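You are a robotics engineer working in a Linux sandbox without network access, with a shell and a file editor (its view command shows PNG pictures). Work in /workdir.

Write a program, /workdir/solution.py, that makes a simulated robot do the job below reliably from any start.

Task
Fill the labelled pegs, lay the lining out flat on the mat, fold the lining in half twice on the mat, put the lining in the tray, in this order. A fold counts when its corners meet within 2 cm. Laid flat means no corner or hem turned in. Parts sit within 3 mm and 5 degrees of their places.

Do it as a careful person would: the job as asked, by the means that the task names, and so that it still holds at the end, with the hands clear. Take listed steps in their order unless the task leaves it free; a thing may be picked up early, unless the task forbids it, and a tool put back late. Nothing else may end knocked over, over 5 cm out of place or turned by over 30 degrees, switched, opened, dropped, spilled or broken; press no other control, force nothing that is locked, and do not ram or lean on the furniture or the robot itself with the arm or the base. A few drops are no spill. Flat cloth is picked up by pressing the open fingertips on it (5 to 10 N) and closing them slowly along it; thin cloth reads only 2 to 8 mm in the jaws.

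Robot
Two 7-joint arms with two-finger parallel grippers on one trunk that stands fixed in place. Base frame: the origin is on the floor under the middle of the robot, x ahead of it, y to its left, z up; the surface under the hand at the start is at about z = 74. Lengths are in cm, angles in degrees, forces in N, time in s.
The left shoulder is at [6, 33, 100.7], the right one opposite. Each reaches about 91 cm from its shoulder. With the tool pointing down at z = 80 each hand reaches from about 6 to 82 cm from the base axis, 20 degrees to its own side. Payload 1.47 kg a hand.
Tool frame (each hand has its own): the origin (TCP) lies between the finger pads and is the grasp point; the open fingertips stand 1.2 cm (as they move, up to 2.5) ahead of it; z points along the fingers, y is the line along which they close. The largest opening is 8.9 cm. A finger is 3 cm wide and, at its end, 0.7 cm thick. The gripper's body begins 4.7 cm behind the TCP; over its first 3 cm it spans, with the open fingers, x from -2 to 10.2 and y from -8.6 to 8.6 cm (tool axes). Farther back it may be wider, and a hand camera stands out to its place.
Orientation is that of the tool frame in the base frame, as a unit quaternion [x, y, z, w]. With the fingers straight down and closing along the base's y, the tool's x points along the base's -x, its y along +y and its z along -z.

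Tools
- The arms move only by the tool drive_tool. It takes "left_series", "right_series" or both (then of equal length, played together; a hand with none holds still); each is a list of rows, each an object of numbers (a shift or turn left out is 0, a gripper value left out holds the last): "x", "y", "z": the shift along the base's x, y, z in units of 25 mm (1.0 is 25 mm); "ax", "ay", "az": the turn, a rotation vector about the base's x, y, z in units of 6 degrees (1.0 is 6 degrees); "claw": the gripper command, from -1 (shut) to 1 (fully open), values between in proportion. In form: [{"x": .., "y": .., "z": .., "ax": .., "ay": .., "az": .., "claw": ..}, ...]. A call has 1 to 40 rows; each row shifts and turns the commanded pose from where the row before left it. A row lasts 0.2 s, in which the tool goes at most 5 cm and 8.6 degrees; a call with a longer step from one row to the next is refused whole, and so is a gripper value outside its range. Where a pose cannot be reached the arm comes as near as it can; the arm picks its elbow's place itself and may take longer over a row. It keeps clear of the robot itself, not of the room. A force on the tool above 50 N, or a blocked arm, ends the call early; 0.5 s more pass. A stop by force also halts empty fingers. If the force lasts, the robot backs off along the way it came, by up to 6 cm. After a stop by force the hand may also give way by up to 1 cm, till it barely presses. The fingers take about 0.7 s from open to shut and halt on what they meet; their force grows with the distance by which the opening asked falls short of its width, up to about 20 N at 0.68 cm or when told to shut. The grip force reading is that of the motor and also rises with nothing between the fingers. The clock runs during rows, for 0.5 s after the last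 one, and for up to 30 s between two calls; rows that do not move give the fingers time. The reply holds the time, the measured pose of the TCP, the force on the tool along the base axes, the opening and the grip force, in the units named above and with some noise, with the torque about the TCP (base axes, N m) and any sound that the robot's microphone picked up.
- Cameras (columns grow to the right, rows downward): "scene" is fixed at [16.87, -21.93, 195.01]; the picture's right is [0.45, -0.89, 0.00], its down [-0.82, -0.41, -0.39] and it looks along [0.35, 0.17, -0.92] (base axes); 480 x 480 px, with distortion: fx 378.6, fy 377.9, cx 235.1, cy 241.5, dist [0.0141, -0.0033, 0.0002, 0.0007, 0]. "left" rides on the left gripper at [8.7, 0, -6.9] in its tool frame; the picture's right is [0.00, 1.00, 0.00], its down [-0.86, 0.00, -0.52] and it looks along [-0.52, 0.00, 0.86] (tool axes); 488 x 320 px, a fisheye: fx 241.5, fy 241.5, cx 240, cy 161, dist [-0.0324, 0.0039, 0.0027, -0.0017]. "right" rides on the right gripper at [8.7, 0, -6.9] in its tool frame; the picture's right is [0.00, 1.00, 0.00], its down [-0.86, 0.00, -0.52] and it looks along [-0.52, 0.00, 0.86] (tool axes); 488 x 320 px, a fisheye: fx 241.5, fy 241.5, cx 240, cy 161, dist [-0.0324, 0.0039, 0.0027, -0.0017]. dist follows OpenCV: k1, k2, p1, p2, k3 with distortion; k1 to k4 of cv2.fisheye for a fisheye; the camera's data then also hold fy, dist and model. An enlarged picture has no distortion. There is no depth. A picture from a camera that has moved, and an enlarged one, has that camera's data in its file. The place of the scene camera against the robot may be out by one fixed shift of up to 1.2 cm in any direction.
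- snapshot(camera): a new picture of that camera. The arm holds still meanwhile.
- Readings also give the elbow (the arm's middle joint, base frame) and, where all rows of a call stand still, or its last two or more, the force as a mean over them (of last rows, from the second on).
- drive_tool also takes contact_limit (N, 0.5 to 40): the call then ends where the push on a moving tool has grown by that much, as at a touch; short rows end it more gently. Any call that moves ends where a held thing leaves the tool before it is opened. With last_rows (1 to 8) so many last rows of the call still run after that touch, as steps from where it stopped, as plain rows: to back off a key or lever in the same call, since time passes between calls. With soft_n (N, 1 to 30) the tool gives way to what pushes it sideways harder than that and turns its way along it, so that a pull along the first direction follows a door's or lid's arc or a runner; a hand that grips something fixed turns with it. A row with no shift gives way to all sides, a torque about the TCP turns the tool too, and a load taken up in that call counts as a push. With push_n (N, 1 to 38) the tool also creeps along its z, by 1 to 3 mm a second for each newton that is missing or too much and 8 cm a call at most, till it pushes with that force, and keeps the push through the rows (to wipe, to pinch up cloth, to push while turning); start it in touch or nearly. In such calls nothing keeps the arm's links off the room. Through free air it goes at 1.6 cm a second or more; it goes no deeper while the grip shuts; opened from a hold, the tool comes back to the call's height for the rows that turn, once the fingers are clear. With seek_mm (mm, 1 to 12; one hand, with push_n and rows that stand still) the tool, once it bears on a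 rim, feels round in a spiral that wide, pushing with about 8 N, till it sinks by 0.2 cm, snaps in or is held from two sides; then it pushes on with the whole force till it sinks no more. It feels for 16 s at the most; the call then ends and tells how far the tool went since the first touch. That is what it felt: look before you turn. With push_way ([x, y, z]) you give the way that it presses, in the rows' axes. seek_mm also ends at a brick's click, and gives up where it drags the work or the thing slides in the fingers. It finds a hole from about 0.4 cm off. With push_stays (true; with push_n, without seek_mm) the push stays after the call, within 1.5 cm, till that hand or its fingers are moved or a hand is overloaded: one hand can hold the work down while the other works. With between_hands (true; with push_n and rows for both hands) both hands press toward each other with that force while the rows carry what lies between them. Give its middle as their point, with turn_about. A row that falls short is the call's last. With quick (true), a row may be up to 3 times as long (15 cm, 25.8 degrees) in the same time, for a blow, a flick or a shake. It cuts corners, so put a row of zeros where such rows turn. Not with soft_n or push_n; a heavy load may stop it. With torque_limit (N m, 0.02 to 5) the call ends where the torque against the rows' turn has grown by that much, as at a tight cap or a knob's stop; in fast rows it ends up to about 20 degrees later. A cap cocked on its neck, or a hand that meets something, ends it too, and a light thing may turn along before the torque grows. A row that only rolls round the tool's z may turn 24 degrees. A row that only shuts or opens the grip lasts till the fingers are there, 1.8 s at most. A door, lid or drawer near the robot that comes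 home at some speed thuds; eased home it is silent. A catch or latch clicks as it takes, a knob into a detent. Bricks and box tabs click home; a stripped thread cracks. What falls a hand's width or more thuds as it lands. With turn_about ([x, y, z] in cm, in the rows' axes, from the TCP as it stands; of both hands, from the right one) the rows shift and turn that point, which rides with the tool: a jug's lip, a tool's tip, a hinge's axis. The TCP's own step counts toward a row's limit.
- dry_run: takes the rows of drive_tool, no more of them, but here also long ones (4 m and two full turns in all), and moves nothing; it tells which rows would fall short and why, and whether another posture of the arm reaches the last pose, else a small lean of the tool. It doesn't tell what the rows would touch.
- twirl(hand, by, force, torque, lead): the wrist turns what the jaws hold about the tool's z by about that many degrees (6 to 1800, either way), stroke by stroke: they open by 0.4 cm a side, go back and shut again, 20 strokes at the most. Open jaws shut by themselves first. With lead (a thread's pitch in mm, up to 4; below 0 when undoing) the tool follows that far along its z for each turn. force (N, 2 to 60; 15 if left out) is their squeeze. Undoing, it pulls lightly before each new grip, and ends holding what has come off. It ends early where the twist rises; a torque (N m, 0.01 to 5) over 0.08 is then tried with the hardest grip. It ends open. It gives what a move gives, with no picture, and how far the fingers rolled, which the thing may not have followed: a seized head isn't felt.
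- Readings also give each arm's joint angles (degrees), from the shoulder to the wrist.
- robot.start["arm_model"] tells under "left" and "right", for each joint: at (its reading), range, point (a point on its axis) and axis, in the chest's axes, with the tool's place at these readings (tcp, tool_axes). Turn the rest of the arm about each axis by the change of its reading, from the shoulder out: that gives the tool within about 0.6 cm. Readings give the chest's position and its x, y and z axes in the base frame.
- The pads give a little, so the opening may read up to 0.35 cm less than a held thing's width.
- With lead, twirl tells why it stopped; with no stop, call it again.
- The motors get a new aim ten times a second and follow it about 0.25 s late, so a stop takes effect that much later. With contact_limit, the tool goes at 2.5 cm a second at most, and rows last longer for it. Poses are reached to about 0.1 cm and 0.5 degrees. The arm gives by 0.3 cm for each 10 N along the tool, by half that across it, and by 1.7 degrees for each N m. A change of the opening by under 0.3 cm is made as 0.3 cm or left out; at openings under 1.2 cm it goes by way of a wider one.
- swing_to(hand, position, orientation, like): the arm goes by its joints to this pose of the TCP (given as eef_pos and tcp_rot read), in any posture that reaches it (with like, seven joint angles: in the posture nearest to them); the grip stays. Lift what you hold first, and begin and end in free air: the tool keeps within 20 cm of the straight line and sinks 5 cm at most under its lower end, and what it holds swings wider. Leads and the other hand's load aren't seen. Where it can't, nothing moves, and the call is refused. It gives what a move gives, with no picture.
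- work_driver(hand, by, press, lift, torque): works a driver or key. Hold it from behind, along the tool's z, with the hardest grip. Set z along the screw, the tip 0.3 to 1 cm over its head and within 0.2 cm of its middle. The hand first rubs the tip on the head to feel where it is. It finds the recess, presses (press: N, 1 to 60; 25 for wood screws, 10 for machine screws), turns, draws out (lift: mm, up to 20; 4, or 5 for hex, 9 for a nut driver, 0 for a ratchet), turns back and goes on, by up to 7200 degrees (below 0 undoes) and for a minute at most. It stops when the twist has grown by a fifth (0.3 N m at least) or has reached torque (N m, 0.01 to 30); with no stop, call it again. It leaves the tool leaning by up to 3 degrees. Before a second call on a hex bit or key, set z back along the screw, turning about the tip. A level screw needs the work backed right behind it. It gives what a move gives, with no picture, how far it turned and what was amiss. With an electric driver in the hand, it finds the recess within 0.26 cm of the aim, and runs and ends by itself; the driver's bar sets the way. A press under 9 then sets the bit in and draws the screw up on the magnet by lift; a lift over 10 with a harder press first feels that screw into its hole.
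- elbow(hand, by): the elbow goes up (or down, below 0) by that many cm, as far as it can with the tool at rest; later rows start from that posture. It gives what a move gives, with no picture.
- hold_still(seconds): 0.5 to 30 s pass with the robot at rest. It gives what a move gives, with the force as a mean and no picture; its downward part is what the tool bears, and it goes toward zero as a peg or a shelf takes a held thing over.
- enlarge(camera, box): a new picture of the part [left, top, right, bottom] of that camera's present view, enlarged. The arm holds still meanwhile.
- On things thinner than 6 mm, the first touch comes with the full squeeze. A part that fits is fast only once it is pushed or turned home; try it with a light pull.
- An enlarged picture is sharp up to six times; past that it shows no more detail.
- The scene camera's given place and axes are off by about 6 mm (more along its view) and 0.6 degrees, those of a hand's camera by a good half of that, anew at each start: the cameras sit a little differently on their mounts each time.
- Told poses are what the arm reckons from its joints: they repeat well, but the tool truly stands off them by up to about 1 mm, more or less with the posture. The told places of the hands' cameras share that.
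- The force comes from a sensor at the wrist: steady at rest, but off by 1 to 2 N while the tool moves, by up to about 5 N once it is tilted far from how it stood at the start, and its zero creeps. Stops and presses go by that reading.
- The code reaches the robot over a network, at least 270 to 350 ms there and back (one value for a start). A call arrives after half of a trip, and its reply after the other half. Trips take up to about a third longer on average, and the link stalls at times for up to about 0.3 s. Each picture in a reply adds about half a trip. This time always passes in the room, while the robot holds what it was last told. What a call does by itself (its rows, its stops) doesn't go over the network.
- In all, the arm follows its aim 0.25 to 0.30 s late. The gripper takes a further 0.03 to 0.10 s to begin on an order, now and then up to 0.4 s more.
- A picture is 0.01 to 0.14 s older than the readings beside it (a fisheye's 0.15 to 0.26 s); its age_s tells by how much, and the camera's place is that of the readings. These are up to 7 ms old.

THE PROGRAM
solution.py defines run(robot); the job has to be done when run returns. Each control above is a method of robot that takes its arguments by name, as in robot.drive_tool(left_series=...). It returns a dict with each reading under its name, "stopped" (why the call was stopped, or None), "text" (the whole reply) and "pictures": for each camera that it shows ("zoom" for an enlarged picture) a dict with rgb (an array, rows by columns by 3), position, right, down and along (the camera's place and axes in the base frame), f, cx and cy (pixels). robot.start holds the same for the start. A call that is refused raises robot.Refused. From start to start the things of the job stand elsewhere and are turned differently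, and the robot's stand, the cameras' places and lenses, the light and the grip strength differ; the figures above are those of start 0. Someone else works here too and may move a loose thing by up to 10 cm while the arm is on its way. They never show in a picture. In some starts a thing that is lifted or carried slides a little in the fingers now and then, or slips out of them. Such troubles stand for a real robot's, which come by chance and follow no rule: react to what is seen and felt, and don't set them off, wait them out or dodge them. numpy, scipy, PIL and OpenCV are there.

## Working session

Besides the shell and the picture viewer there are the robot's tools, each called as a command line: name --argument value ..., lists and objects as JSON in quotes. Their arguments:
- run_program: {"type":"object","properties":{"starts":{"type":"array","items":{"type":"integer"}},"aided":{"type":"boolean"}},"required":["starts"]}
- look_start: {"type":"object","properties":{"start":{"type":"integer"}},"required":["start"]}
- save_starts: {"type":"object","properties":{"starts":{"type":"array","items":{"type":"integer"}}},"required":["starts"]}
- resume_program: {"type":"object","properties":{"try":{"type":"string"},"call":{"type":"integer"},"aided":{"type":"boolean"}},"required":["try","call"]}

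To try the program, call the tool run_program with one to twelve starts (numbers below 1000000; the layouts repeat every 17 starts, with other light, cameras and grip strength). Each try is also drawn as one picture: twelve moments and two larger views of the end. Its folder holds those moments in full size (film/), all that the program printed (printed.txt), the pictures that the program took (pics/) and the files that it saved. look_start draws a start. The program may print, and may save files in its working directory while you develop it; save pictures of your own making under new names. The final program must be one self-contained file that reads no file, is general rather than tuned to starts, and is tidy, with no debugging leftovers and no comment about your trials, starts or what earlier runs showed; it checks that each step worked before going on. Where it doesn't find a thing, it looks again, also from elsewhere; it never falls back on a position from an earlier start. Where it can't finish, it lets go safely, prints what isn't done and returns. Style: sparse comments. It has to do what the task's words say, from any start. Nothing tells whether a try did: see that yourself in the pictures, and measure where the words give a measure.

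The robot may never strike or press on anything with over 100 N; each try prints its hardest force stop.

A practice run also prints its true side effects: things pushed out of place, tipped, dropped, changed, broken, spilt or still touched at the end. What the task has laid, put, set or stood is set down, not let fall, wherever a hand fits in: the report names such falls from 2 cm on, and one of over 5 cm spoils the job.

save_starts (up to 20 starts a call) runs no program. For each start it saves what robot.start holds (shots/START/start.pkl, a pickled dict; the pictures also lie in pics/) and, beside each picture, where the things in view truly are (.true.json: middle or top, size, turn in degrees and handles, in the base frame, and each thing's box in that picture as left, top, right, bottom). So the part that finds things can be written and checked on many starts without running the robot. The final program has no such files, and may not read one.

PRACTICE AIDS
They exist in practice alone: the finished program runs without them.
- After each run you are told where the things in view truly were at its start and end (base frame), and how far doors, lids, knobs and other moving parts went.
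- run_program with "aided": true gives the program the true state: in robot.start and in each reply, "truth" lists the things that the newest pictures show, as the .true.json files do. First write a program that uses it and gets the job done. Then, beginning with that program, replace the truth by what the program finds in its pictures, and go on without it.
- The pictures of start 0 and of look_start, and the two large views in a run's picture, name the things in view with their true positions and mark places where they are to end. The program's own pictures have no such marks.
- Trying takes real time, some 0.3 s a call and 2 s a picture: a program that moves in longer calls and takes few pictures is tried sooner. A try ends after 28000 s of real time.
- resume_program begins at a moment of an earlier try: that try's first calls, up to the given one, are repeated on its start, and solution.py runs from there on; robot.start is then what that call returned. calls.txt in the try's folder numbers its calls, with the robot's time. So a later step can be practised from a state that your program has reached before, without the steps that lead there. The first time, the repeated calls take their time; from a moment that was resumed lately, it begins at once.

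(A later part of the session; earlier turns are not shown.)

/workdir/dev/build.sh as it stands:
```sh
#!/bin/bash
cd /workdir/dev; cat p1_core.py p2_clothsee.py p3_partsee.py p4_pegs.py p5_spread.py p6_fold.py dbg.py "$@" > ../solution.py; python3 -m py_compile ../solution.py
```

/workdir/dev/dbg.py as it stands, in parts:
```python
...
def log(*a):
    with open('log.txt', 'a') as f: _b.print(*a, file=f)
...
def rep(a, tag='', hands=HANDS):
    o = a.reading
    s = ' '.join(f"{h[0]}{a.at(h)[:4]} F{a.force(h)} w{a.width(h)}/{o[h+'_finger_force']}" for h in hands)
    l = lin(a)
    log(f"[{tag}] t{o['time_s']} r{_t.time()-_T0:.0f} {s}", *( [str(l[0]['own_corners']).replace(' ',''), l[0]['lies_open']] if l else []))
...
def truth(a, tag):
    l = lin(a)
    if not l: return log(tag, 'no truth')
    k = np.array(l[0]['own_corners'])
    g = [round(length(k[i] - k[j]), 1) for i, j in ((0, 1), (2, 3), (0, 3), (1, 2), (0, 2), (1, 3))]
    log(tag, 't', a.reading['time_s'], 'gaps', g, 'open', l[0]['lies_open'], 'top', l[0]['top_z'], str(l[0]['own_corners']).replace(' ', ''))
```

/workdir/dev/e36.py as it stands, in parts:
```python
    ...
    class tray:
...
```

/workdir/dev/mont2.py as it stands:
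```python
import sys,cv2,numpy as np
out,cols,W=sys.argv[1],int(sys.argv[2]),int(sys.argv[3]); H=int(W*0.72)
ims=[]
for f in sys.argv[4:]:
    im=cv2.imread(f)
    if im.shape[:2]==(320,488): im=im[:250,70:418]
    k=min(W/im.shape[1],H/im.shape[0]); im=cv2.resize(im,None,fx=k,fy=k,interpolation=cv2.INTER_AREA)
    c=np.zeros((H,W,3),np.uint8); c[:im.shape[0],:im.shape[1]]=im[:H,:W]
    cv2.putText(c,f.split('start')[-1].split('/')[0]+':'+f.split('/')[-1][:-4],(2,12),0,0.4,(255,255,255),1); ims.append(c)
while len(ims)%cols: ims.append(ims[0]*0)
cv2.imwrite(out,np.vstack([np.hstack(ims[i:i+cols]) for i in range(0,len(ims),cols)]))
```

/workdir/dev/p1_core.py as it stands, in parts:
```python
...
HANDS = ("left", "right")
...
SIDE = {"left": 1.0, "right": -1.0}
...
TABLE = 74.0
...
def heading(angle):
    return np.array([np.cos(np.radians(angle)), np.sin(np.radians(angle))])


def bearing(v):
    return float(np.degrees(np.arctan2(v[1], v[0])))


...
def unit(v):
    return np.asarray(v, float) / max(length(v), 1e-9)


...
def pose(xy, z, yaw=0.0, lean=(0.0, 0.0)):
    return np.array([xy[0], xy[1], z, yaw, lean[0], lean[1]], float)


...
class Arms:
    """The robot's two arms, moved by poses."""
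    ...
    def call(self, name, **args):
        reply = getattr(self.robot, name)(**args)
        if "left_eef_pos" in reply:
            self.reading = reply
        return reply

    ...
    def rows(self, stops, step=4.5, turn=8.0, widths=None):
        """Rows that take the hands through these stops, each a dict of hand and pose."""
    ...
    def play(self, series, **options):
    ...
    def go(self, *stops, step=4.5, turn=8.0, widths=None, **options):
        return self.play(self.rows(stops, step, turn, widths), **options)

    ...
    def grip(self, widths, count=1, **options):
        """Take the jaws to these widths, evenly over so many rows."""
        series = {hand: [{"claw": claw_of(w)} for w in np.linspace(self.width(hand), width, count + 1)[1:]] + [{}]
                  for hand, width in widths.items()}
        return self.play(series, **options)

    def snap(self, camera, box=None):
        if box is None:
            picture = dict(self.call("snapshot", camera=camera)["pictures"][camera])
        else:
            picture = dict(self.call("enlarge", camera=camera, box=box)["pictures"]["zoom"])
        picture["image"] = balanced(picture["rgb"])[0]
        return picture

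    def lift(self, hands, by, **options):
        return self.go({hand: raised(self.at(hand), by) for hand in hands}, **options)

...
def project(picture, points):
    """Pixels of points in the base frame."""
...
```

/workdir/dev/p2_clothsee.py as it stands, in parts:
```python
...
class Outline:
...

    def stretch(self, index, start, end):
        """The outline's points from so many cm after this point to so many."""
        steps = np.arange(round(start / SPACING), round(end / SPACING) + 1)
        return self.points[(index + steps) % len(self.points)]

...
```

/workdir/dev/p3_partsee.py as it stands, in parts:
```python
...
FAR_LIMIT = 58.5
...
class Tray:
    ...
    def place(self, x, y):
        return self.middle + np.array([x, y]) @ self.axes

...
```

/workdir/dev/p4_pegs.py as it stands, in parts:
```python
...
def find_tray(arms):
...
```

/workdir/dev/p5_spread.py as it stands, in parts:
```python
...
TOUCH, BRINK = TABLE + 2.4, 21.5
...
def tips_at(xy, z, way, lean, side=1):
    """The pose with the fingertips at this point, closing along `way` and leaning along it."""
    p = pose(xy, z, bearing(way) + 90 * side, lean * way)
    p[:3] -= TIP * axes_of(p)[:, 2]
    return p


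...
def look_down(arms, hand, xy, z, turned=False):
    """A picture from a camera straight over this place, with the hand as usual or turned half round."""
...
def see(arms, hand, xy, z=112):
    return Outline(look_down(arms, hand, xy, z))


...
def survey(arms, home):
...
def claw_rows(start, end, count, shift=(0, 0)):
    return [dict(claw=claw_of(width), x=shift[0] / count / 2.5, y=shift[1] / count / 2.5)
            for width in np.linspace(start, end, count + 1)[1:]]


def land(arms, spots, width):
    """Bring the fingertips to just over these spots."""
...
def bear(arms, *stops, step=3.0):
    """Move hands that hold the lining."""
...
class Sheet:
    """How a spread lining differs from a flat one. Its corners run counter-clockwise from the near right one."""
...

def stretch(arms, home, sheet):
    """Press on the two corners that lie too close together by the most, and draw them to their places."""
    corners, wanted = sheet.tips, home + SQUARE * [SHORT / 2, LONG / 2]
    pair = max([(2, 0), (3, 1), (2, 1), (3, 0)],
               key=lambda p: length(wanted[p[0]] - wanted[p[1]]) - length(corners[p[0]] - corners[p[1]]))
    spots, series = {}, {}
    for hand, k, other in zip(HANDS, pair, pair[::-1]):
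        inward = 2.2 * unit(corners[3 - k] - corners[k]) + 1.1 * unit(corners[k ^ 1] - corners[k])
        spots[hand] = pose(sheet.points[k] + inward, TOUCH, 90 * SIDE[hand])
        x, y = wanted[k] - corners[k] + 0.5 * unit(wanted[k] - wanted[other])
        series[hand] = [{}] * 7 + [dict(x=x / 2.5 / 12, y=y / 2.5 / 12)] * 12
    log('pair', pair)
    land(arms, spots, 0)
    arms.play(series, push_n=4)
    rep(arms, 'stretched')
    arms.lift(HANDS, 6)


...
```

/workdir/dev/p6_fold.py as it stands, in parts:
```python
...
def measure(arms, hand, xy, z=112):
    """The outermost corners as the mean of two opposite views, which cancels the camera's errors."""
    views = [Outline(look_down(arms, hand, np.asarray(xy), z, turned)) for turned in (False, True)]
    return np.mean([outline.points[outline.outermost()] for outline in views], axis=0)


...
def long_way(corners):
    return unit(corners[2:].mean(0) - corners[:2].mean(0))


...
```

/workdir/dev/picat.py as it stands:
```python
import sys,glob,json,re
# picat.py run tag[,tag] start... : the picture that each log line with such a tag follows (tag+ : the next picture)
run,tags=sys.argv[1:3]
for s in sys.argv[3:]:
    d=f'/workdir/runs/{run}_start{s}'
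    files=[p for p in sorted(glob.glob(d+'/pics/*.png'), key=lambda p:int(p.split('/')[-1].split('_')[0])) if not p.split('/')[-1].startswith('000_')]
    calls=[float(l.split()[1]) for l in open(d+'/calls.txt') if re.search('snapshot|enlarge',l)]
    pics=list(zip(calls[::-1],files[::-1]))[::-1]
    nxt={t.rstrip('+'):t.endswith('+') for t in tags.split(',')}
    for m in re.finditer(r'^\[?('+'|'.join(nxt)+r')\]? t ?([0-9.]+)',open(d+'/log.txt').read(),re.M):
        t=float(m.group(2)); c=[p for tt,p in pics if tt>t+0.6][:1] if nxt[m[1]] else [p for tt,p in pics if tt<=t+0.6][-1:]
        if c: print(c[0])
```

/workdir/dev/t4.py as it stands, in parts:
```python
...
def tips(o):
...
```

```bash
cd /workdir; for s in 36 37 38 39 42 46 50; do echo == $s; sed -n '/^TURNED/,$p' runs/062_start$s/log.txt | cut -c1-260; done; python3 dev/mont2.py tmp/m.png 4 380 $(python3 dev/picat.py 062 crest+ 36 37 38 39 42 46 50) 
```

```text
== 36
TURNED t 786.1 gaps [0.2, 0.9, 0.6, 0.6, 0.8, 0.7] open 0.26 top 75.5 [[46.0,-0.9,74.3],[45.9,-0.7,74.2],[45.3,-0.7,74.1],[45.7,-1.1,74.8]]
ready [[ 29.  -20. ] [ 46.1 -20.2] [ 46.2  -0.5] [ 29.3  -0.1]] [17.1 19.6 16.9 19.9]
[crest] t811.5 r1681 r[ 37.7 -18.6  77.   -0.8] F[ 0.6 -2.2  7. ] w0.49/3.7 [[46.0,-1.0,74.3],[45.9,-0.8,74.2],[45.2,-0.8,74.1],[45.7,-1.4,74.8]] 0.24
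   !! 817.2 stopped in row 13 (right hand): the held thing left the tool; the commanded pose is now the measured one
FAILED the lining is not in the fingers
== 37
TURNED t 590.6 gaps [0.4, 0.8, 0.4, 0.4, 0.5, 0.8] open 0.26 top 75.9 [[46.6,-0.4,74.3],[46.9,-0.7,74.2],[46.6,-0.9,74.1],[46.3,-0.4,74.6]]
ready [[ 29.7 -19.2] [ 46.5 -19.8] [ 46.6  -0.5] [ 30.7   0.4]] [16.8 19.2 15.9 19.6]
[crest] t615.9 r1372 r[ 38.3 -18.2  76.8  -1.8] F[-0.2 -2.1  5.8] w0.65/8.6 [[46.6,-0.6,74.3],[46.9,-0.9,74.2],[46.5,-1.2,74.1],[46.3,-0.6,74.6]] 0.25
[laid] t622.8 r1407 r[ 37.7 -51.5  77.6  -0.1] F[-0.1  0.4  0.2] w0.6/7.3 [[45.3,-31.7,74.9],[45.6,-31.7,74.7],[45.2,-31.8,74.6],[45.0,-31.9,75.2]] 0.25
TRAY t 637.8 gaps [0.4, 0.6, 0.5, 0.4, 0.3, 0.8] open 0.27 top 76.4 [[45.3,-31.7,74.9],[45.6,-31.7,74.7],[45.2,-31.8,74.6],[45.0,-31.9,75.2]]
board (array([29. , 24.4]), 78.11132049560547) (array([28.6, 13.8]), 77.81634521484375)
board (array([29.2, 13.7]), 79.04592895507812) (array([28.6, 13.8]), 77.81634521484375)
== 38
TURNED t 960.6 gaps [2.0, 1.5, 1.1, 1.8, 0.7, 1.4] open 0.26 top 76.7 [[45.8,9.3,75.4],[44.6,10.2,74.1],[46.1,9.4,74.8],[44.7,9.6,75.4]]
ready [[29.5 -9.1] [46.1 -9.3] [46.1  9.7] [30.1 10.7]] [16.6 19.1 16.1 19.9]
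[crest] t986.9 r2428 r[37.9 -7.8 76.9 -1.1] F[ 0.9 -1.8  6. ] w0.6/6.6 [[46.4,7.7,74.8],[44.5,9.9,74.1],[46.0,9.2,74.7],[44.7,9.4,75.4]] 0.24
[laid] t995.6 r2483 r[ 37.5 -41.6  77.6   0.2] F[ 0.6  0.8 -0.6] w0.4/27.8 [[46.6,-24.4,74.9],[42.2,-20.8,74.6],[43.7,-21.2,75.2],[43.7,-21.3,76.0]] 0.27
TRAY t 1001.6 gaps [5.9, 0.9, 4.5, 1.6, 4.5, 2.2] open 0.27 top 76.5 [[46.8,-24.5,74.8],[42.2,-20.8,74.6],[43.7,-21.2,75.1],[43.8,-21.3,76.0]]
board (array([29.2, 34.2]), 90.0) (array([29.6, 23.8]), 90.0)
board (array([29.3, 23.9]), 90.0) (array([29.6, 23.8]), 90.0)
== 39
TURNED t 570.8 gaps [1.0, 1.2, 0.5, 1.2, 0.7, 1.2] open 0.27 top 76.1 [[46.5,-1.3,74.1],[46.0,-1.3,75.0],[46.5,-0.6,74.1],[46.7,-1.8,74.2]]
ready [[ 29.7 -20.2] [ 46.8 -20.5] [ 46.7  -0.3] [ 30.5   0.1]] [17.2 20.2 16.2 20.3]
[crest] t596.8 r1268 r[ 38.3 -18.9  76.8  -0.9] F[-0.8 -1.8  7.4] w0.64/3.5 [[46.5,-1.6,74.1],[46.0,-1.6,75.0],[46.5,-0.9,74.1],[46.7,-2.1,74.2]] 0.25
[laid] t603.6 r1305 r[ 37.9 -51.9  77.7  -0.4] F[-0.4  0.8  0.4] w0.44/27.5 [[45.6,-32.1,74.6],[45.2,-32.7,75.6],[45.5,-31.7,74.8],[45.7,-32.3,74.7]] 0.25
TRAY t 619.0 gaps [1.2, 0.6, 0.2, 1.3, 0.5, 1.1] open 0.25 top 76.7 [[45.6,-32.1,74.6],[45.2,-32.7,75.6],[45.5,-31.7,74.8],[45.7,-32.3,74.7]]
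board (array([29.4, 24.1]), 90.0) (array([29.7, 13.2]), 90.0)
board (array([29.5, 13.2]), 90.0) (array([29.7, 13.2]), 90.0)
== 42
TURNED t 838.3 gaps [0.8, 1.4, 0.9, 0.9, 0.6, 1.4] open 0.26 top 75.5 [[46.6,-0.2,74.6],[47.0,-0.6,74.1],[46.5,0.2,74.1],[46.2,-0.5,75.3]]
ready [[ 30.  -18.9] [ 46.8 -19.5] [ 46.8   0.3] [ 30.7   1. ]] [16.8 19.8 16.1 19.9]
[crest] t864.0 r2034 r[ 38.5 -17.8  76.9  -1.5] F[-0.5 -2.5  6.4] w0.17/9.2 [[46.4,-0.2,74.6],[46.9,-0.6,74.1],[46.3,0.2,74.1],[46.2,-0.8,75.4]] 0.25
   !! 868.9 stopped in row 9 (right hand): the held thing left the tool; the commanded pose is now the measured one
FAILED the lining is not in the fingers
== 46
TURNED t 593.8 gaps [1.0, 0.9, 0.3, 0.8, 0.5, 1.2] open 0.26 top 77.5 [[46.4,-1.3,74.1],[45.8,-0.9,74.8],[46.2,-0.8,74.1],[46.5,-1.6,74.2]]
ready [[ 28.7 -19.4] [ 45.8 -20.4] [ 46.3  -0.7] [ 30.4  -0.2]] [17.1 19.7 15.9 19.3]
[crest] t619.7 r1374 r[ 37.4 -18.5  76.8  -3.1] F[-0.6 -1.8  5.9] w0.69/3.7 [[46.4,-1.5,74.1],[45.8,-1.0,74.8],[46.2,-0.9,74.1],[46.5,-1.7,74.2]] 0.25
[laid] t626.6 r1404 r[ 37.2 -51.7  77.6  -0.6] F[0.1 0.4 0.3] w0.64/3.0 [[45.0,-31.8,74.6],[44.9,-32.3,75.3],[45.0,-31.6,74.8],[45.1,-31.9,74.7]] 0.26
TRAY t 641.7 gaps [0.8, 0.3, 0.2, 0.8, 0.3, 0.7] open 0.27 top 77.1 [[45.0,-31.8,74.6],[44.9,-32.2,75.3],[45.0,-31.6,74.8],[45.1,-31.9,74.7]]
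board (array([28.5, 24.2]), 78.00309753417969) (array([29.4,  9.3]), 79.38033294677734)
board (array([28.9,  9.5]), 79.50852966308594) (array([29.4,  9.3]), 79.38033294677734)
== 50
TURNED t 934.8 gaps [0.3, 0.7, 0.5, 0.2, 0.4, 0.7] open 0.26 top 75.6 [[46.2,4.7,74.4],[46.2,4.9,74.2],[46.0,4.9,74.1],[45.8,4.7,74.7]]
ready [[ 29.2 -14. ] [ 45.8 -14.4] [ 46.1   4.9] [ 30.    5.5]] [16.6 19.2 16.1 19.5]
[crest] t959.9 r2251 r[ 37.7 -12.8  77.   -1.8] F[ 0.5 -1.4  5.2] w0.32/4.8 [[46.2,4.6,74.4],[46.2,4.8,74.2],[46.0,4.9,74.1],[45.9,4.3,74.6]] 0.25
   !! 963.8 stopped in row 4 (right hand): the held thing left the tool; the commanded pose is now the measured one
FAILED the lining is not in the fingers
```

View /workdir/tmp/m.png

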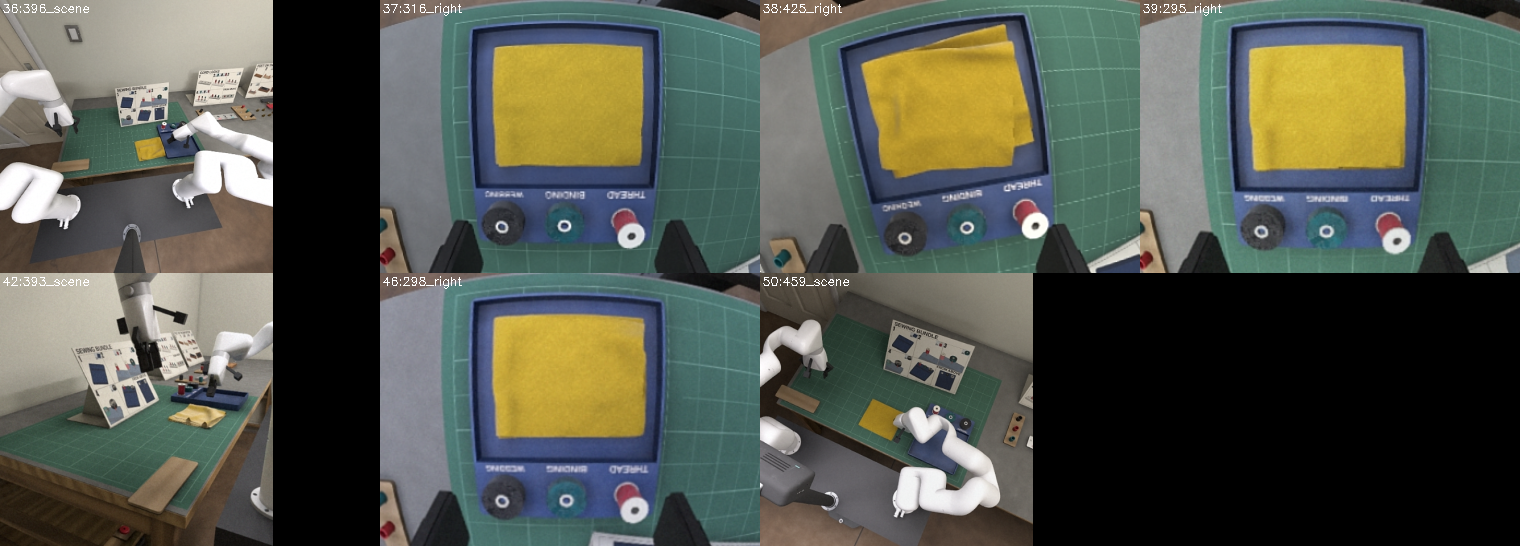

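```bash
cd /workdir; f=""; for s in 36 37 38 39 42 46 50; do f="$f $(ls runs/062_start$s/pics/*zoom*.png | sort -t/ -k4 -n | tail -1)"; done; echo $f; python3 dev/mont2.py tmp/m.png 4 390 $f; grep -h "pinched\|faces\|taut" runs/062_start3[679]/log.txt | cut -c1-150 | head -40
```

```text
runs/062_start36/pics/394_zoom.png runs/062_start37/pics/309_zoom.png runs/062_start38/pics/420_zoom.png runs/062_start39/pics/289_zoom.png runs/062_start42/pics/391_zoom.png runs/062_start46/pics/292_zoom.png runs/062_start50/pics/457_zoom.png
[pinched] t315.3 r420 l[ 53.2  30.1  79.3 180.2] F[ 0.5  0.1 -0.3] w0.35/27.4 [[56.0,30.8,75.2],[49.5,20.5,75.5],[69.9,24.0,74.1],[59.1,37.8,74.1]] 0.
[pinched] t342.9 r542 r[ 42.6   0.7  79.2 -51.2] F[-0.1  0.  -0.1] w0.24/18.9 [[45.0,34.5,77.7],[43.3,10.1,74.1],[43.0,-1.4,75.6],[43.1,24.7,74.1]] 0.
[taut] t348.9 r569 l[ 30.   21.  104.  131.3] F[-0.1 -2.6 -0.4] w0.35/28.2 r[ 30.  -20.  104.  -43.8] F[ 0.4  2.9 -0.4] w0.24/18.6 [[32.0,19.1,99.7],[
[pinched] t379.1 r654 l[42.6  3.9 79.2 13.6] F[ 0.3 -0.4 -0.4] w0.24/21.2 [[58.6,16.9,74.3],[33.6,0.7,74.1],[54.0,-23.5,76.7],[39.3,6.9,74.1]] 0.44
[taut] t383.6 r666 l[ 43.9  10.8 104.1  -9.2] F[ 0.5 -2.9 -0.2] w0.24/21.0 r[ 44.  -17.9 104.  -88.7] F[ 0.1  2.9 -0.5] w0.24/18.1 [[42.6,9.1,77.7],[3
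[pinched] t416.5 r735 l[ 51.7 -11.6  79.  106.5] F[-0.1  0.  -0.5] w0.24/21.3 [[48.9,8.2,75.2],[27.3,10.1,74.6],[20.2,-20.8,73.2],[53.4,-11.2,74.1]] 0
[pinched] t446.2 r835 r[ 45.1  -3.5  79.2 -44.8] F[ 0.4  0.1 -0.3] w0.19/24.9 [[42.1,20.4,74.1],[43.5,-5.5,74.1],[36.1,11.6,74.1],[42.8,36.6,76.5]] 0.
[taut] t452.5 r859 l[ 30.   23.8 103.9 222.7] F[-0.1 -2.3 -0.3] w0.24/22.1 r[ 30.  -22.9 103.9 -47.2] F[ 0.3  2.8 -0.2] w0.19/24.7 [[29.2,4.6,83.8],[2
[pinched] t479.2 r941 l[35.6  3.2 79.1 32.6] F[-0.3  0.3 -0.5] w0.24/27.4 [[32.9,4.2,74.7],[50.8,-23.3,75.6],[33.3,-0.8,74.1],[54.5,23.4,74.1]] 0.49
[taut] t483.9 r960 l[ 44.   12.2 104.   -3.2] F[-0.2 -2.  -0.5] w0.24/28.0 r[ 44.  -19.3 103.9 -92.3] F[ 0.5  1.8 -0.5] w0.19/24.9 [[42.4,13.3,98.7],[
[pinched] t521.4 r1076 l[ 48.1  12.   79.2 274.1] F[-0.1  0.3 -0.5] w0.24/12.3 r[ 50.1 -17.7  79.2 -86. ] F[ 0.1  0.2 -0.4] w0.32/23.3 [[26.2,15.5,74.
[pinched] t669.7 r1364 l[ 40.5  11.5  79.2 269.6] F[-0.4 -0.1 -0.5] w0.24/17.9 r[ 40.4 -22.5  79.2 -90.1] F[ 0.3  0.3 -0.4] w0.24/21.4 [[26.4,14.3,74.
[faces] t735.3 r1496 l[ 45.5  48.7  74.6 179.9] F[-1.6  0.5  1. ] w0.35/5.8 [[37.3,48.4,73.6],[37.1,9.1,74.1],[37.8,9.1,74.1],[37.7,48.3,73.0]] 0.5
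[pinched] t251.3 r373 l[ 51.6  29.   79.2 139.8] F[-0.3  0.3 -0.3] w0.19/25.1 [[45.9,21.7,74.1],[41.7,12.1,75.4],[58.6,21.3,74.1],[50.8,32.5,74.2]] 0.
[pinched] t282.4 r491 r[  39.3   -2.9   79.2 -162.4] F[ 0.  -0.4  0.2] w0.19/18.1 [[42.2,20.5,74.1],[39.8,-5.5,74.1],[44.5,4.9,74.1],[41.8,39.4,76.2]]
[taut] t289.2 r521 l[ 30.   24.1 104.  133.9] F[-0.3 -2.6 -0.4] w0.19/25.7 r[  30.   -22.8  104.  -136.3] F[-0.3  2.7 -0.1] w0.19/19.1 [[27.0,7.4,83.1
[pinched] t313.7 r620 l[37.6  2.7 79.2 30.1] F[-0.3  0.5 -0.5] w0.24/24.6 [[35.2,2.3,74.1],[54.2,-22.9,74.4],[37.1,-7.9,74.1],[52.0,22.2,74.2]] 0.49
[taut] t318.7 r638 l[ 44.   11.4 104.1  -2.6] F[-0.2 -1.8 -0.8] w0.24/24.9 r[  44.   -18.2  104.  -180.7] F[-0.3  1.7  0.1] w0.19/19.5 [[41.8,12.5,98.
[pinched] t353.1 r722 l[ 49.9  10.5  79.1 268.4] F[-0.2  0.2 -0.8] w0.24/24.5 r[ 49.1 -20.2  79.2 -91.8] F[-0.4 -0.6 -0.2] w0.24/20.2 [[27.8,16.1,74.1
[pinched] t478.0 r1018 l[ 40.   11.3  79.2 270.3] F[-0.4  0.1 -0.7] w0.24/16.8 r[ 40.3 -22.   79.4 -89.7] F[-0.2 -0.2 -0.2] w0.24/24.0 [[25.8,14.2,74.
[faces] t542.2 r1174 l[ 45.1  48.3  74.6 180.3] F[-2.9  1.4  1.6] w0.41/6.0 [[37.0,48.0,74.8],[37.1,8.3,74.2],[37.4,8.5,74.1],[37.2,47.9,73.9]] 0.5
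[pinched] t236.1 r337 l[ 48.1  11.   79.5 273.5] F[ 0.  -0.3 -0.2] w0.16/12.9 [[47.3,23.8,74.1],[42.2,10.6,74.2],[61.5,19.4,74.1],[51.1,29.5,74.1]] 0.
[pinched] t263.7 r449 r[  47.3    1.3   79.2 -129.1] F[-0.2  0.   0. ] w0.23/21.3 [[47.7,6.1,74.1],[50.0,33.4,74.1],[43.5,20.9,74.1],[47.0,-0.7,75.4]]
[taut] t270.7 r484 l[ 30.   20.4 103.9 148. ] F[-0.5 -3.1 -0.5] w0.16/12.5 r[  30.   -20.1  104.  -132.1] F[-0.2  2.8 -0.1] w0.23/20.9 [[32.8,-3.9,77.
[pinched] t297.5 r600 l[42.4  4.3 79.3 25.3] F[ 0.7 -2.4 -0.4] w0.23/17.6 [[34.1,-5.1,74.1],[62.1,14.4,74.1],[40.6,5.2,74.1],[52.4,-23.6,76.3]] 0.47
[taut] t302.1 r613 l[ 44.   10.3 103.9   0.2] F[-0.2 -2.8 -0.4] w0.23/17.6 r[  44.   -18.2  104.1 -177.5] F[-0.2  2.3  0.1] w0.23/21.7 [[42.2,-20.9,74
[pinched] t338.0 r679 l[ 50.6   9.9  79.2 273.8] F[-0.1 -0.5 -0.3] w0.23/17.5 r[ 52.9 -21.7  79.2 -86.1] F[-0.2 -0.2  0.3] w0.23/18.1 [[55.2,-24.9,74.
[pinched] t448.4 r916 l[ 39.5  11.2  79.2 271. ] F[-0.3 -0.5 -0.2] w0.23/20.9 r[ 40.1 -22.9  79.3 -89.1] F[-0.5  0.1  0.2] w0.23/18.9 [[54.2,-25.7,74.
[faces] t520.1 r1093 l[ 45.3  48.2  74.7 179.3] F[-0.4 -0.3  2.6] w0.44/8.7 [[36.8,8.5,74.1],[37.7,47.9,73.4],[37.1,48.6,74.6],[36.6,9.0,74.4]] 0.5
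```

View /workdir/tmp/m.png

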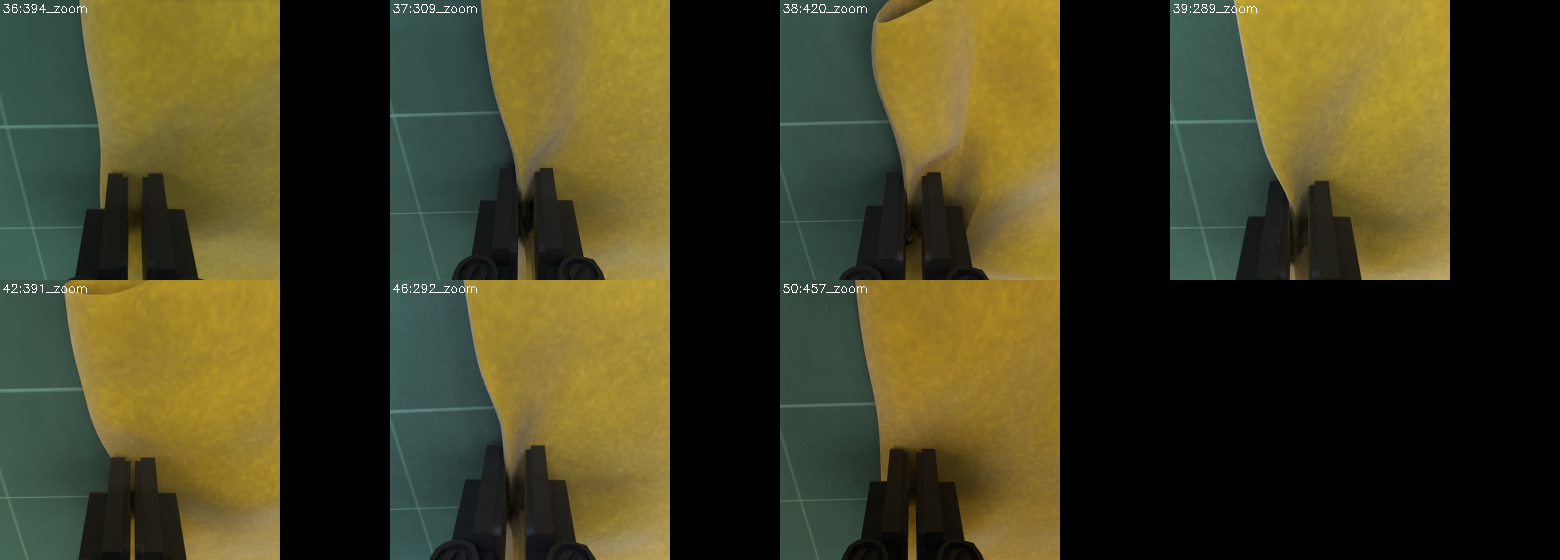

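```bash
cd /workdir
head -3 runs/062_start44/calls.txt | cut -c1-200; awk '$2>578 && $2<590' runs/062_start44/calls.txt | cut -c1-120; echo; awk '$2>480 && $2<492' runs/062_start50/calls.txt | cut -c1-120; echo; awk '$2>783 && $2<812' runs/062_start36/calls.txt | cut -c1-120; echo;  awk '$2>835 && $2<864' runs/062_start42/calls.txt | cut -c1-120; grep -h "^edge\|^board" runs/062_start{36,42,44,50}/log.txt; python3 dev/mont2.py tmp/m.png 4 390 $(python3 dev/picat.py 062 LOOK 44 | sed -n '5,6p') $(python3 dev/picat.py 062 LOOK 50 | sed -n '5,6p') $(python3 dev/picat.py 062 LOOK 35 | sed -n '3,6p')
```

```text
1 2.4 s drive_tool
2 2.8 s snapshot
3 4.4 s drive_tool
236 579.1 s drive_tool
237 582.4 s drive_tool
238 582.9 s snapshot
239 583.5 s enlarge

235 481.2 s drive_tool
236 482.5 s drive_tool
237 485.9 s drive_tool
238 486.2 s snapshot
239 486.6 s enlarge

333 784.9 s drive_tool
334 786.1 s drive_tool
335 793.6 s drive_tool
336 793.9 s snapshot
337 799.6 s drive_tool
338 799.9 s snapshot
339 806.1 s drive_tool
340 807.9 s drive_tool
341 811.5 s drive_tool
342 811.9 s enlarge

328 837.0 s drive_tool
329 838.3 s drive_tool
330 845.8 s drive_tool
331 846.1 s snapshot
332 851.7 s drive_tool
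333 852.0 s snapshot
334 858.4 s drive_tool
335 860.3 s drive_tool
board (array([30. , 14.6]), 88.6830825805664) (array([30. , 24.4]), 88.65210723876953)
board (array([30.5, 24.3]), 90.0) (array([30. , 24.4]), 88.65210723876953)
edge [np.float64(43.97999999999994), np.float64(43.419999999999945)]
board (array([30. , 13.7]), 90.0) (array([30. , 24.6]), 90.0)
board (array([30.1, 24.6]), 90.0) (array([30. , 24.6]), 90.0)
edge [np.float64(43.89999999999994), np.float64(44.18999999999994)]
board (array([29.7, 14.2]), 85.07289123535156) (array([29.6, 24.7]), 85.1207275390625)
board (array([29.8, 24.5]), 86.18592834472656) (array([29.6, 24.7]), 85.1207275390625)
board (array([29.2, 20. ]), 92.08256316184998) (array([29.2, 29.8]), 92.08256316184998)
board (array([28.3, 29.8]), 91.06091570854187) (array([29.2, 29.8]), 92.08256316184998)
edge [np.float64(49.19999999999994), np.float64(48.989999999999945)]
```

View /workdir/tmp/m.png

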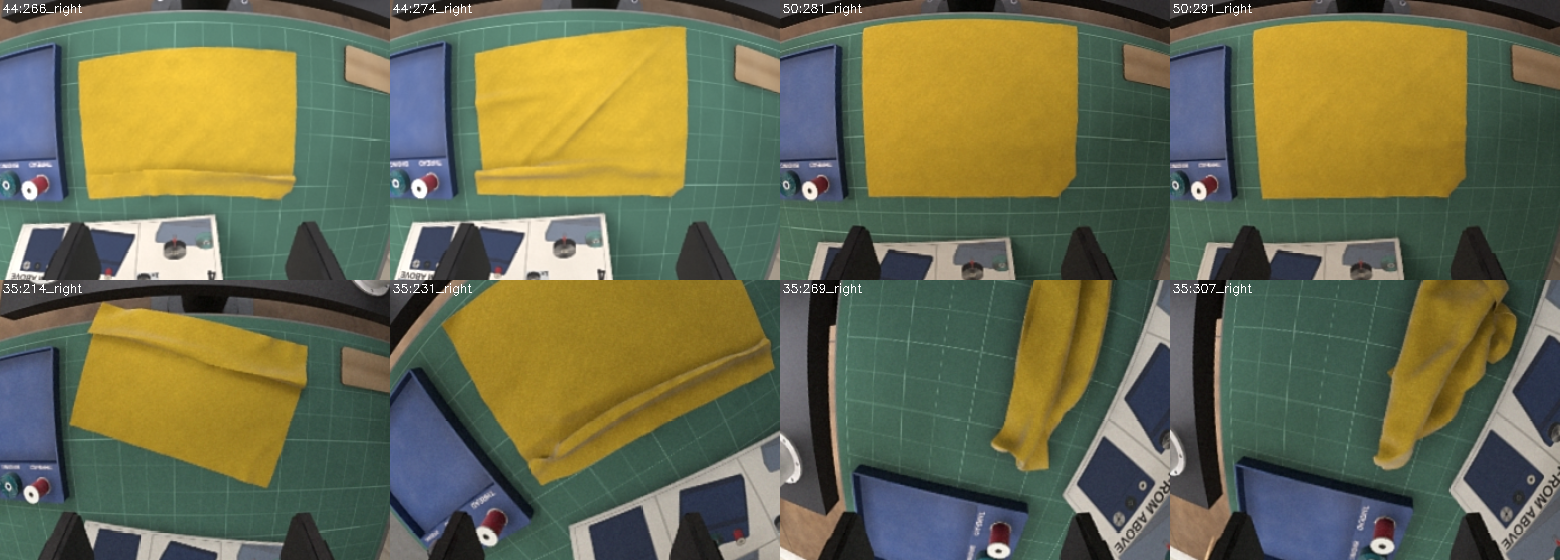

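```bash
cd /workdir; sed -n '/^\[LOOK\] t383/,/^\[LOOK\] t664/p' runs/062_start35/log.txt | cut -c1-300 | sed 's/\[\[.*//' | head -70; grep -h '!!' runs/062_start*/log.txt | sed 's/^ *!! [0-9.]* //' | sed 's/[0-9.]\+/N/g' | cut -c1-170 | sort | uniq -c | sort -rn | head -20
```

```text
[LOOK] t383.3 r821  
  share 0.779 lack [8.6 0.  4.1 0.4] skew 1.3 hem 0.3 spread ['-0.4/92/0.18', '+0.2/87/0.03', '+0.4/88/0.07', '+0.1/97/0.05']
STEP comb
[pinched] t404.1 r865 l[ 48.7   7.6  79.2 251.6] F[ 0.2  0.5 -0.2] w0.24/20.7 r[  38.6  -22.6   79.3 -108.4] F[ 0.   0.5 -0.1] w0.24/20.2 
[hang] t408.4 r882 l[ 18.9  10.2 105.9 269.7] F[ 0.3  0.3 -0.7] w0.24/20.9 r[ 19.1 -21.6 105.9 -90.2] F[ 0.5  0.6 -0.3] w0.24/20.9 
[low] t410.4 r890 l[ 19.   10.3  90.  270.2] F[0.4 0.3 0. ] w0.24/20.9 r[ 19.  -21.5  90.  -90.2] F[0.4 0.5 0.2] w0.24/20.9 
[drawn] t414.9 r907 l[ 49.2  10.2  81.4 270.2] F[0.2 0.1 0. ] w0.24/20.9 r[ 49.2 -21.5  81.4 -89.7] F[0.1 0.6 0.1] w0.24/20.6 
[touched] t418.6 r928 l[ 46.7  10.2  77.  269.9] F[0.4 0.3 0.1] w0.24/21.0 r[ 46.7 -21.6  77.1 -89.8] F[-0.1  0.9  1.9] w0.24/20.6 
[released] t423.3 r944  
   !! 428.3 right hand out of reach, approached as far as the arm can: row 20 (row 20: joint 6 at its end (1 is at the shoulder); short by 0.5 cm and 1.0 degrees)
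   !! 429.9 right hand out of reach, approached as far as the arm can: row 1 (row 1: joint 6 at its end (1 is at the shoulder); short by 0.8 cm and 3.0 degrees)
[LOOK] t429.9 r952  
  share 0.658 lack [ 4.2  0.1 15.3 -0.6] skew 5.1 hem 0.6  ['+0.0/92/0.05', '+0.2/94/0.10', '-0.8/86/0.15', '-0.1/106/0.02']
STEP open
corner {'tip': [24.7, -22.7], 'inward': [0.8, 0.6], 'crooked': 0.03, 'angle': 85.0, 'runs': [10.0, 12.2]} 6
[pinched] t443.1 r980 l[ 27.  -18.8  79.1 170.8] F[0.5 0.3 0.1] w0.28/15.5 
[trailed] t455.2 r1025 l[43.  36.4 82.  42.6] F[ 0.5  0.1 -0.1] w0.28/15.4 
   !! 457.2 right hand out of reach, approached as far as the arm can: row 2 (row 2: joint 5, 6 at its end (1 is at the shoulder); short by 1.1 cm and 0.0 degrees)
tail {'tip': [47.5, -7.9], 'inward': [-0.3, 1.0], 'crooked': 0.03, 'angle': 91.1, 'runs': [5.6, 8.8]} 6
[pinched] t473.7 r1089 r[  44.5   -4.3   79.3 -119.2] F[ 0.4  0.8 -0.1] w0.2/18.7 
[taut] t480.9 r1114 l[ 29.9  23.9 104.   42.6] F[ 0.3 -2.5 -0.2] w0.28/15.8 r[  29.9  -23.1  104.  -134.1] F[0.5 3.2 0. ] w0.2/18.7 
gap 46.6
[touched] t487.2 r1142 l[54.7 23.  77.  42.6] F[ 0.3 -0.5  0.3] w0.28/16.2 
[released] t492.6 r1158  
   {'tip': [53.7, 26.1], 'inward': [-0.0, -1.0], 'crooked': 0.04, 'angle': 89.1, 'runs': [12.2, 4.6]} 6 47.8
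   {'tip': [30.6, 4.0], 'inward': [1.0, -0.1], 'crooked': 0.03, 'angle': 97.8, 'runs': [10.8, 12.2]} 13 34.1
[triangle] t494.9 r1166  
[pinched] t504.6 r1193 l[34.5  1.6 79.3 36.7] F[ 2.  -1.9 -0.1] w0.28/20.8 
[taut] t509.3 r1209 l[ 44.   11.2 104.   -3.7] F[ 0.1 -2.3 -0.2] w0.28/20.9 r[  44.1  -18.6  104.1 -179.3] F[ 0.2  3.3 -0.2] w0.2/19.1 
hem gap 29.3
   !! 510.8 right hand out of reach, approached as far as the arm can: row 3 (row 3: joint 6, 7 at its end (1 is at the shoulder); short by 0.9 cm and 0.0 degrees)
TROUBLE the lining cannot be carried there
   !! 520.8 right hand out of reach, approached as far as the arm can: row 13 (row 13: joint 5, 6 at its end (1 is at the shoulder); short by 0.4 cm and 3.0 degrees)
   !! 522.4 right hand out of reach, approached as far as the arm can: row 1 (row 1: joint 5, 6 at its end (1 is at the shoulder); short by 1.0 cm and 7.0 degrees)
[LOOK] t522.4 r1241  
  share 0.208 lack [22.1  8.6 21.3  8.6] skew 0.2 hem 2.0  ['-0.5/129/0.13', '-2.5/53/0.28', '-0.2/72/0.04', '-0.1/109/0.03']
STEP open
corner {'tip': [48.1, -20.5], 'inward': [0.9, 0.5], 'crooked': 0.06, 'angle': 78.5, 'runs': [4.4, 4.6]} 27
[pinched] t543.8 r1293 l[ 51.1 -16.9  79.5 160.2] F[ 0.3  0.3 -0.4] w0.24/20.4 
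[trailed] t556.3 r1328 l[43.  36.2 82.  39.2] F[0.2 0.3 0.1] w0.24/20.5 
   !! 557.9 right hand out of reach, approached as far as the arm can: row 3 (row 3: joint 5, 6 at its end (1 is at the shoulder); short by 4.3 cm and 2.0 degrees)
tail {'tip': [31.1, 3.3], 'inward': [0.3, 1.0], 'crooked': 0.28, 'angle': 99.3, 'runs': [2.0, 5.2]} 59
[pinched] t570.1 r1366 r[  30.2    7.8   79.7 -147.5] F[ 0.2  0.8 -0.4] w0.36/20.9 
[taut] t576.3 r1390 l[ 30.   18.6 104.   39.2] F[ 0.4 -3.  -0.1] w0.24/20.6 r[  30.   -17.8  103.9 -130.2] F[-0.1  3.8 -0.4] w0.36/20.6 
gap 35.9
[touched] t583.7 r1423 l[54.6 12.4 77.  39.4] F[ 0.1 -1.4  2.2] w0.24/20.4 
[released] t588.4 r1441  
   {'tip': [38.4, 2.8], 'inward': [1.0, 0.2], 'crooked': 0.12, 'angle': 124.5, 'runs': [7.8, 5.2]} 48 28.5
   {'tip': [55.2, 2.1], 'inward': [-0.9, -0.5], 'crooked': 0.1, 'angle': 139.1, 'runs': [4.2, 12.2]} 64 23.8
   {'tip': [52.8, 4.0], 'inward': [-0.4, -0.9], 'crooked': 0.1, 'angle': 144.6, 'runs': [6.4, 4.0]} 73 25.6
   {'tip': [39.8, 7.6], 'inward': [0.4, -0.9], 'crooked': 0.06, 'angle': 79.5, 'runs': [4.0, 5.0]} 27 32.2
[triangle] t590.6 r1451  
[pinched] t599.8 r1482 l[ 40.4   3.2  79.4 -13.3] F[ 0.2  0.4 -0.1] w0.6/9.8 
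[taut] t606.2 r1513 l[ 44.1  13.5 103.9   5.4] F[ 0.6 -2.6  0. ] w0.64/10.7 r[  44.1  -20.8  104.  -175.4] F[ 0.1  3.2 -0.5] w0.36/21.1 
hem gap 33.8
   !! 607.9 right hand out of reach, approached as far as the arm can: row 4 (row 4: joint 6, 7 at its end (1 is at the shoulder); short by 1.8 cm and 0.0 degrees)
TROUBLE the lining cannot be carried there
   !! 617.6 right hand out of reach, approached as far as the arm can: row 13 (row 13: joint 5, 6 at its end (1 is at the shoulder); short by 0.6 cm and 4.0 degrees)
   !! 619.3 right hand out of reach, approached as far as the arm can: row 1 (row 1: joint 5, 6 at its end (1 is at the shoulder); short by 1.0 cm and 7.0 degrees)
[LOOK] t619.3 r1549  
  share 0.228 lack [22.6  6.8 17.9  7. ] skew 0.8 hem 3.8  ['-2.7/45/0.30', '-0.2/119/0.22', '-0.0/121/0.15', '-0.1/113/0.03']
STEP open
corner {'tip': [48.3, -11.2], 'inward': [1.0, -0.0], 'crooked': 0.09, 'angle': 157.0, 'runs': [5.4, 5.6]} 84
[pinched] t640.2 r1624 l[ 50.8  -7.3  79.2 167.3] F[0.2 0.2 0. ] w0.32/20.8 
[trailed] t652.4 r1690 l[43.1 36.3 82.  78.3] F[0.1 0.  0.2] w0.32/20.4 
   !! 654.0 right hand out of reach, approached as far as the arm can: row 3 (row 3: joint 5, 6 at its end (1 is at the shoulder); short by 4.3 cm and 2.0 degrees)
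TROUBLE no corner of the lining is in reach
   !! 660.1 right hand out of reach, approached as far as the arm can: row 1 (row 1: joint 5, 6 at its end (1 is at the shoulder); short by 2.4 cm and 1.0 degrees)
[LOOK] t664.2 r1722  
     39 right hand out of reach, approached as far as the arm can: row N (row N: joint N, N at its end (N is at the shoulder); short by N cm and N degrees)
     23 right hand out of reach, approached as far as the arm can: row N (row N: joint N at its end (N is at the shoulder); short by N cm and N degrees)
     11 stopped in row N (left hand): the held thing left the tool; the commanded pose is now the measured one
      9 stopped in row N (right hand): the held thing left the tool; the commanded pose is now the measured one
```

```bash
cd /workdir; cp dev/p5_spread.py dev/old3_p5.py; cp dev/p6_fold.py dev/old3_p6.py
python3 - <<'E'
import re
p='dev/p2_clothsee.py'; s=open(p).read()
s=s.replace('''    def stretch(self, index, start, end):''','''    def depth(self, xy):
        """How far inside the outline this place lies."""
        return cv2.pointPolygonTest(self.points.astype(np.float32), (float(xy[0]), float(xy[1])), True)

    def stretch(self, index, start, end):''')
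open(p,'w').write(s)
p='dev/p5_spread.py'; s=open(p).read()
s=s.replace('''def stretch(arms, home, sheet):''','''def drag(arms, first, *stops, width=0, push=4):
    """Press on the lining with the fingertips at the first stop and slide it along through the others."""
    land(arms, first, width)
    level = [{hand: np.r_[p[:2], arms.at(hand)[2], p[3:]] for hand, p in stop.items()} for stop in stops]
    arms.play({hand: [{}] * 8 + rows + [{}] for hand, rows in arms.rows(level, 1.5, 5.5).items()}, push_n=push)
    rep(arms, 'dragged', first)
    arms.lift(first, 6)


def turn(arms, home, outline):
    """Press near two opposite corners and give the lining a quarter turn, clear of the leaflet and the tray."""
    local, start = outline.points @ outline.axes.T, bearing(outline.axes[0])
    middle, way = (local.min(0) + local.max(0)) / 2 @ outline.axes, heading(start + 135)
    radius = max([r for r in range(15, 20) if min(outline.depth(middle + r * way), outline.depth(middle - r * way)) > 2.5]
                 + [14])

    def stop(centre, angle):
        return {hand: pose(centre + SIDE[hand] * radius * heading(start + 135 + angle), TOUCH,
                           start + 45 + 90 * SIDE[hand] + angle) for hand in HANDS}

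    stops = []
    for angle in np.linspace(0, -90 - start, 10):
        x, y = ((outline.points - middle) @ [heading(angle), heading(angle + 90)]).T
        stops.append(stop([min(home[0], FAR_LIMIT - 1.5 - x.max()), home[1] + max(0, -22.5 - y.min())], angle))
    log('turn', radius, middle, start)
    drag(arms, stop(middle, 0), *stops)


def stretch(arms, home, sheet):''')
open(p,'w').write(s)
E
cat > dev/e38.py <<'E'
def look(a, home, tag):
    o = survey(a, home); rep(a, 'LOOK', []); log('STEP', tag, [a.reading[h + '_joint angles'] for h in HANDS])
    return Sheet(o)
def zoomc(a, k, sheet):
    hand = 'right' if k < 2 else 'left'
    pic = look_down(a, hand, sheet.tips[k] + [2, 0], 90)
    c = project(pic, np.r_[sheet.tips[k], TABLE])
    a.snap(hand, [int(v) for v in np.clip(np.r_[c - 55, c + 55], 0, [487, 319, 487, 319])]); rep(a, 'ZOOM', [])
def wipe(a, home, sheet, inset, to, back, side=3.2):
    first = {}
    for hand, k in (('left', 3), ('right', 0)):
        first[hand] = pose(sheet.tips[k] + inset * unit(sheet.tips[k ^ 1] - sheet.tips[k]) + side * unit(sheet.tips[3 - k] - sheet.tips[k]), TOUCH, 90 * SIDE[hand])
    at = lambda x: {h: np.r_[x, p[1:]] for h, p in first.items()}
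    land(a, first, 0)
    lv = lambda st: {h: np.r_[p[:2], a.at(h)[2], p[3:]] for h, p in st.items()}
    r1 = a.rows([lv(at(to))], 1.0)
    a.play({h: [{}] * 8 + r + [{}] * 3 for h, r in r1.items()}, push_n=4, push_stays=True)
    rep(a, 'out'); a.snap('scene')
    if back:
        r1 = a.rows([lv(at(to + back))], 0.6)
        a.play({h: [{}] * 2 + r + [{}] for h, r in r1.items()}, push_n=4)
        rep(a, 'back')
    a.lift(HANDS, 6)
def crest(a, tray, lean, w, inside):
    ready = tray.place(-3.8, 32)
    corners = measure(a, "right", ready - [0, 6], 100)
    c, way = corners[:2].mean(0), long_way(corners)
    a.holding = {"right": 0}
    land(a, {"right": tips_at(c + (inside - w / 2) * way, TABLE + 0.4, way, lean, -1)}, w)
    a.play({"right": [{}] * 7 + claw_rows(w, 0, 6, (w / 2 - 0.3) * way) + [{}]}, push_n=6)
    rep(a, 'crest', ['right'])
    a.call('enlarge', camera='right', box=[150, 70, 340, 260])
    def stop(y, z, lean):
        return {"right": tips_at(tray.place(-3.8, y), TABLE + z, tray.axes[1], lean, -1)}
    bear(a, stop(21, 4, 20), stop(15, 6, 40), stop(0, 5.5, 40), stop(-5.8, 4, 35), stop(-8.3, 2, 35), step=1.5)
    rep(a, 'laid', ['right'])
    a.grip({"right": 2})
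    a.holding.clear()
    a.go(stop(-10, 5.5, 35), stop(-11, 14, 10), step=1.5)
    see(a, "right", tray.well, 100)
    truth(a, 'TRAY')
def run(robot):
    a = Arms(robot); t = robot.start['time_s']
    try:
        if t < 440:
            home = np.array([40, -5.5])
            for i in range(2):
                look(a, home, 'posture'); log(a.reading['right_elbow'], a.at('right'))
                r = a.call('elbow', hand='right', by=25); log(r['text'][:300]); log(a.reading['right_elbow'], a.reading['right_joint angles'])
            look(a, home, 'posture')
        elif t < 600:
            home = np.array([40, -5.5 if t > 550 else -0.5])
            s = look(a, home, 'turn'); turn(a, home, s.outline)
            s = look(a, home, 'turn'); turn(a, home, s.outline)
            s = look(a, home, 'wipe'); zoomc(a, 0, s)
            wipe(a, home, s, 5.5, 21.8, 6)
            s = look(a, home, 'stretch'); stretch(a, home, s)
            s = look(a, home, 'wipe'); zoomc(a, 0, s)
            if not s.plain.all():
                wipe(a, home, s, 12, 23, 12, 5)
                s = look(a, home, 'stretch'); stretch(a, home, s)
                s = look(a, home, 'end'); zoomc(a, 0, s)
        else:
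            crest(a, find_tray(a), 15, 3.1, 1.7)
    except Failed as e:
        log('FAILED', e); print('FAILED', e); a.snap('scene')
    print(a.reading['time_s'], round(_t.time()-_T0))
E
dev/build.sh e38.py
```

```text
(no output)
```

resume_program --try "062_start50" --call 236 --aided true

```text
start 50: the program ran to its end; ended at 621 s after 60 calls; force stops 1, the hardest at 50 N; side effects: none; picture: runs/063_start50/film.png
truly, at the start (base frame, cm): spool of red thread middle [30.9, 14.9, 75.6], turned -179.0 degrees; roll of teal binding middle [31.2, 43.5, 75.8], turned 135.0 degrees; roll of black webbing middle [29.5, 31.3, 76.0], turned -88.0 degrees; lining middle [49.6, 28.8, 76.0], its own corners [[47.3, 34.5, 74.1], [41.3, 23.6, 76.3], [60.6, 25.6, 74.1], [57.5, 40.7, 74.1]], 24% lying open; mat top [54.5, -3.0, 74.0], turned -90.0 degrees; tray top [37.7, -37.0, 74.5], turned -90.0 degrees; trimmings board middle [29.5, 31.7, 74.4], turned -88.0 degrees; leaflet middle [75.5, -12.8, 87.3], turned -86.0 degrees; tray middle [41.5, -37.0, 76.5], turned -90.0 degrees
truly, at the end (base frame, cm): spool of red thread middle [52.9, -28.8, 79.3], turned -126.0 degrees; roll of teal binding middle [52.7, -37.0, 77.8], turned 139.0 degrees; roll of black webbing middle [52.8, -45.1, 78.0], turned -85.0 degrees; lining middle [39.6, -0.2, 74.1], its own corners [[23.7, 19.3, 74.1], [23.8, -20.2, 74.1], [55.3, -19.2, 74.3], [56.2, 19.4, 74.1]], 97% lying open; mat top [54.5, -3.0, 74.0], turned -90.0 degrees; tray top [37.7, -37.0, 74.5], turned -90.0 degrees; tray middle [41.5, -37.0, 76.5], turned -90.0 degrees; trimmings board middle [28.9, 41.5, 74.4], turned -90.0 degrees; leaflet middle [75.5, -12.8, 87.3],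 turned -86.0 degrees
620.4 825
```

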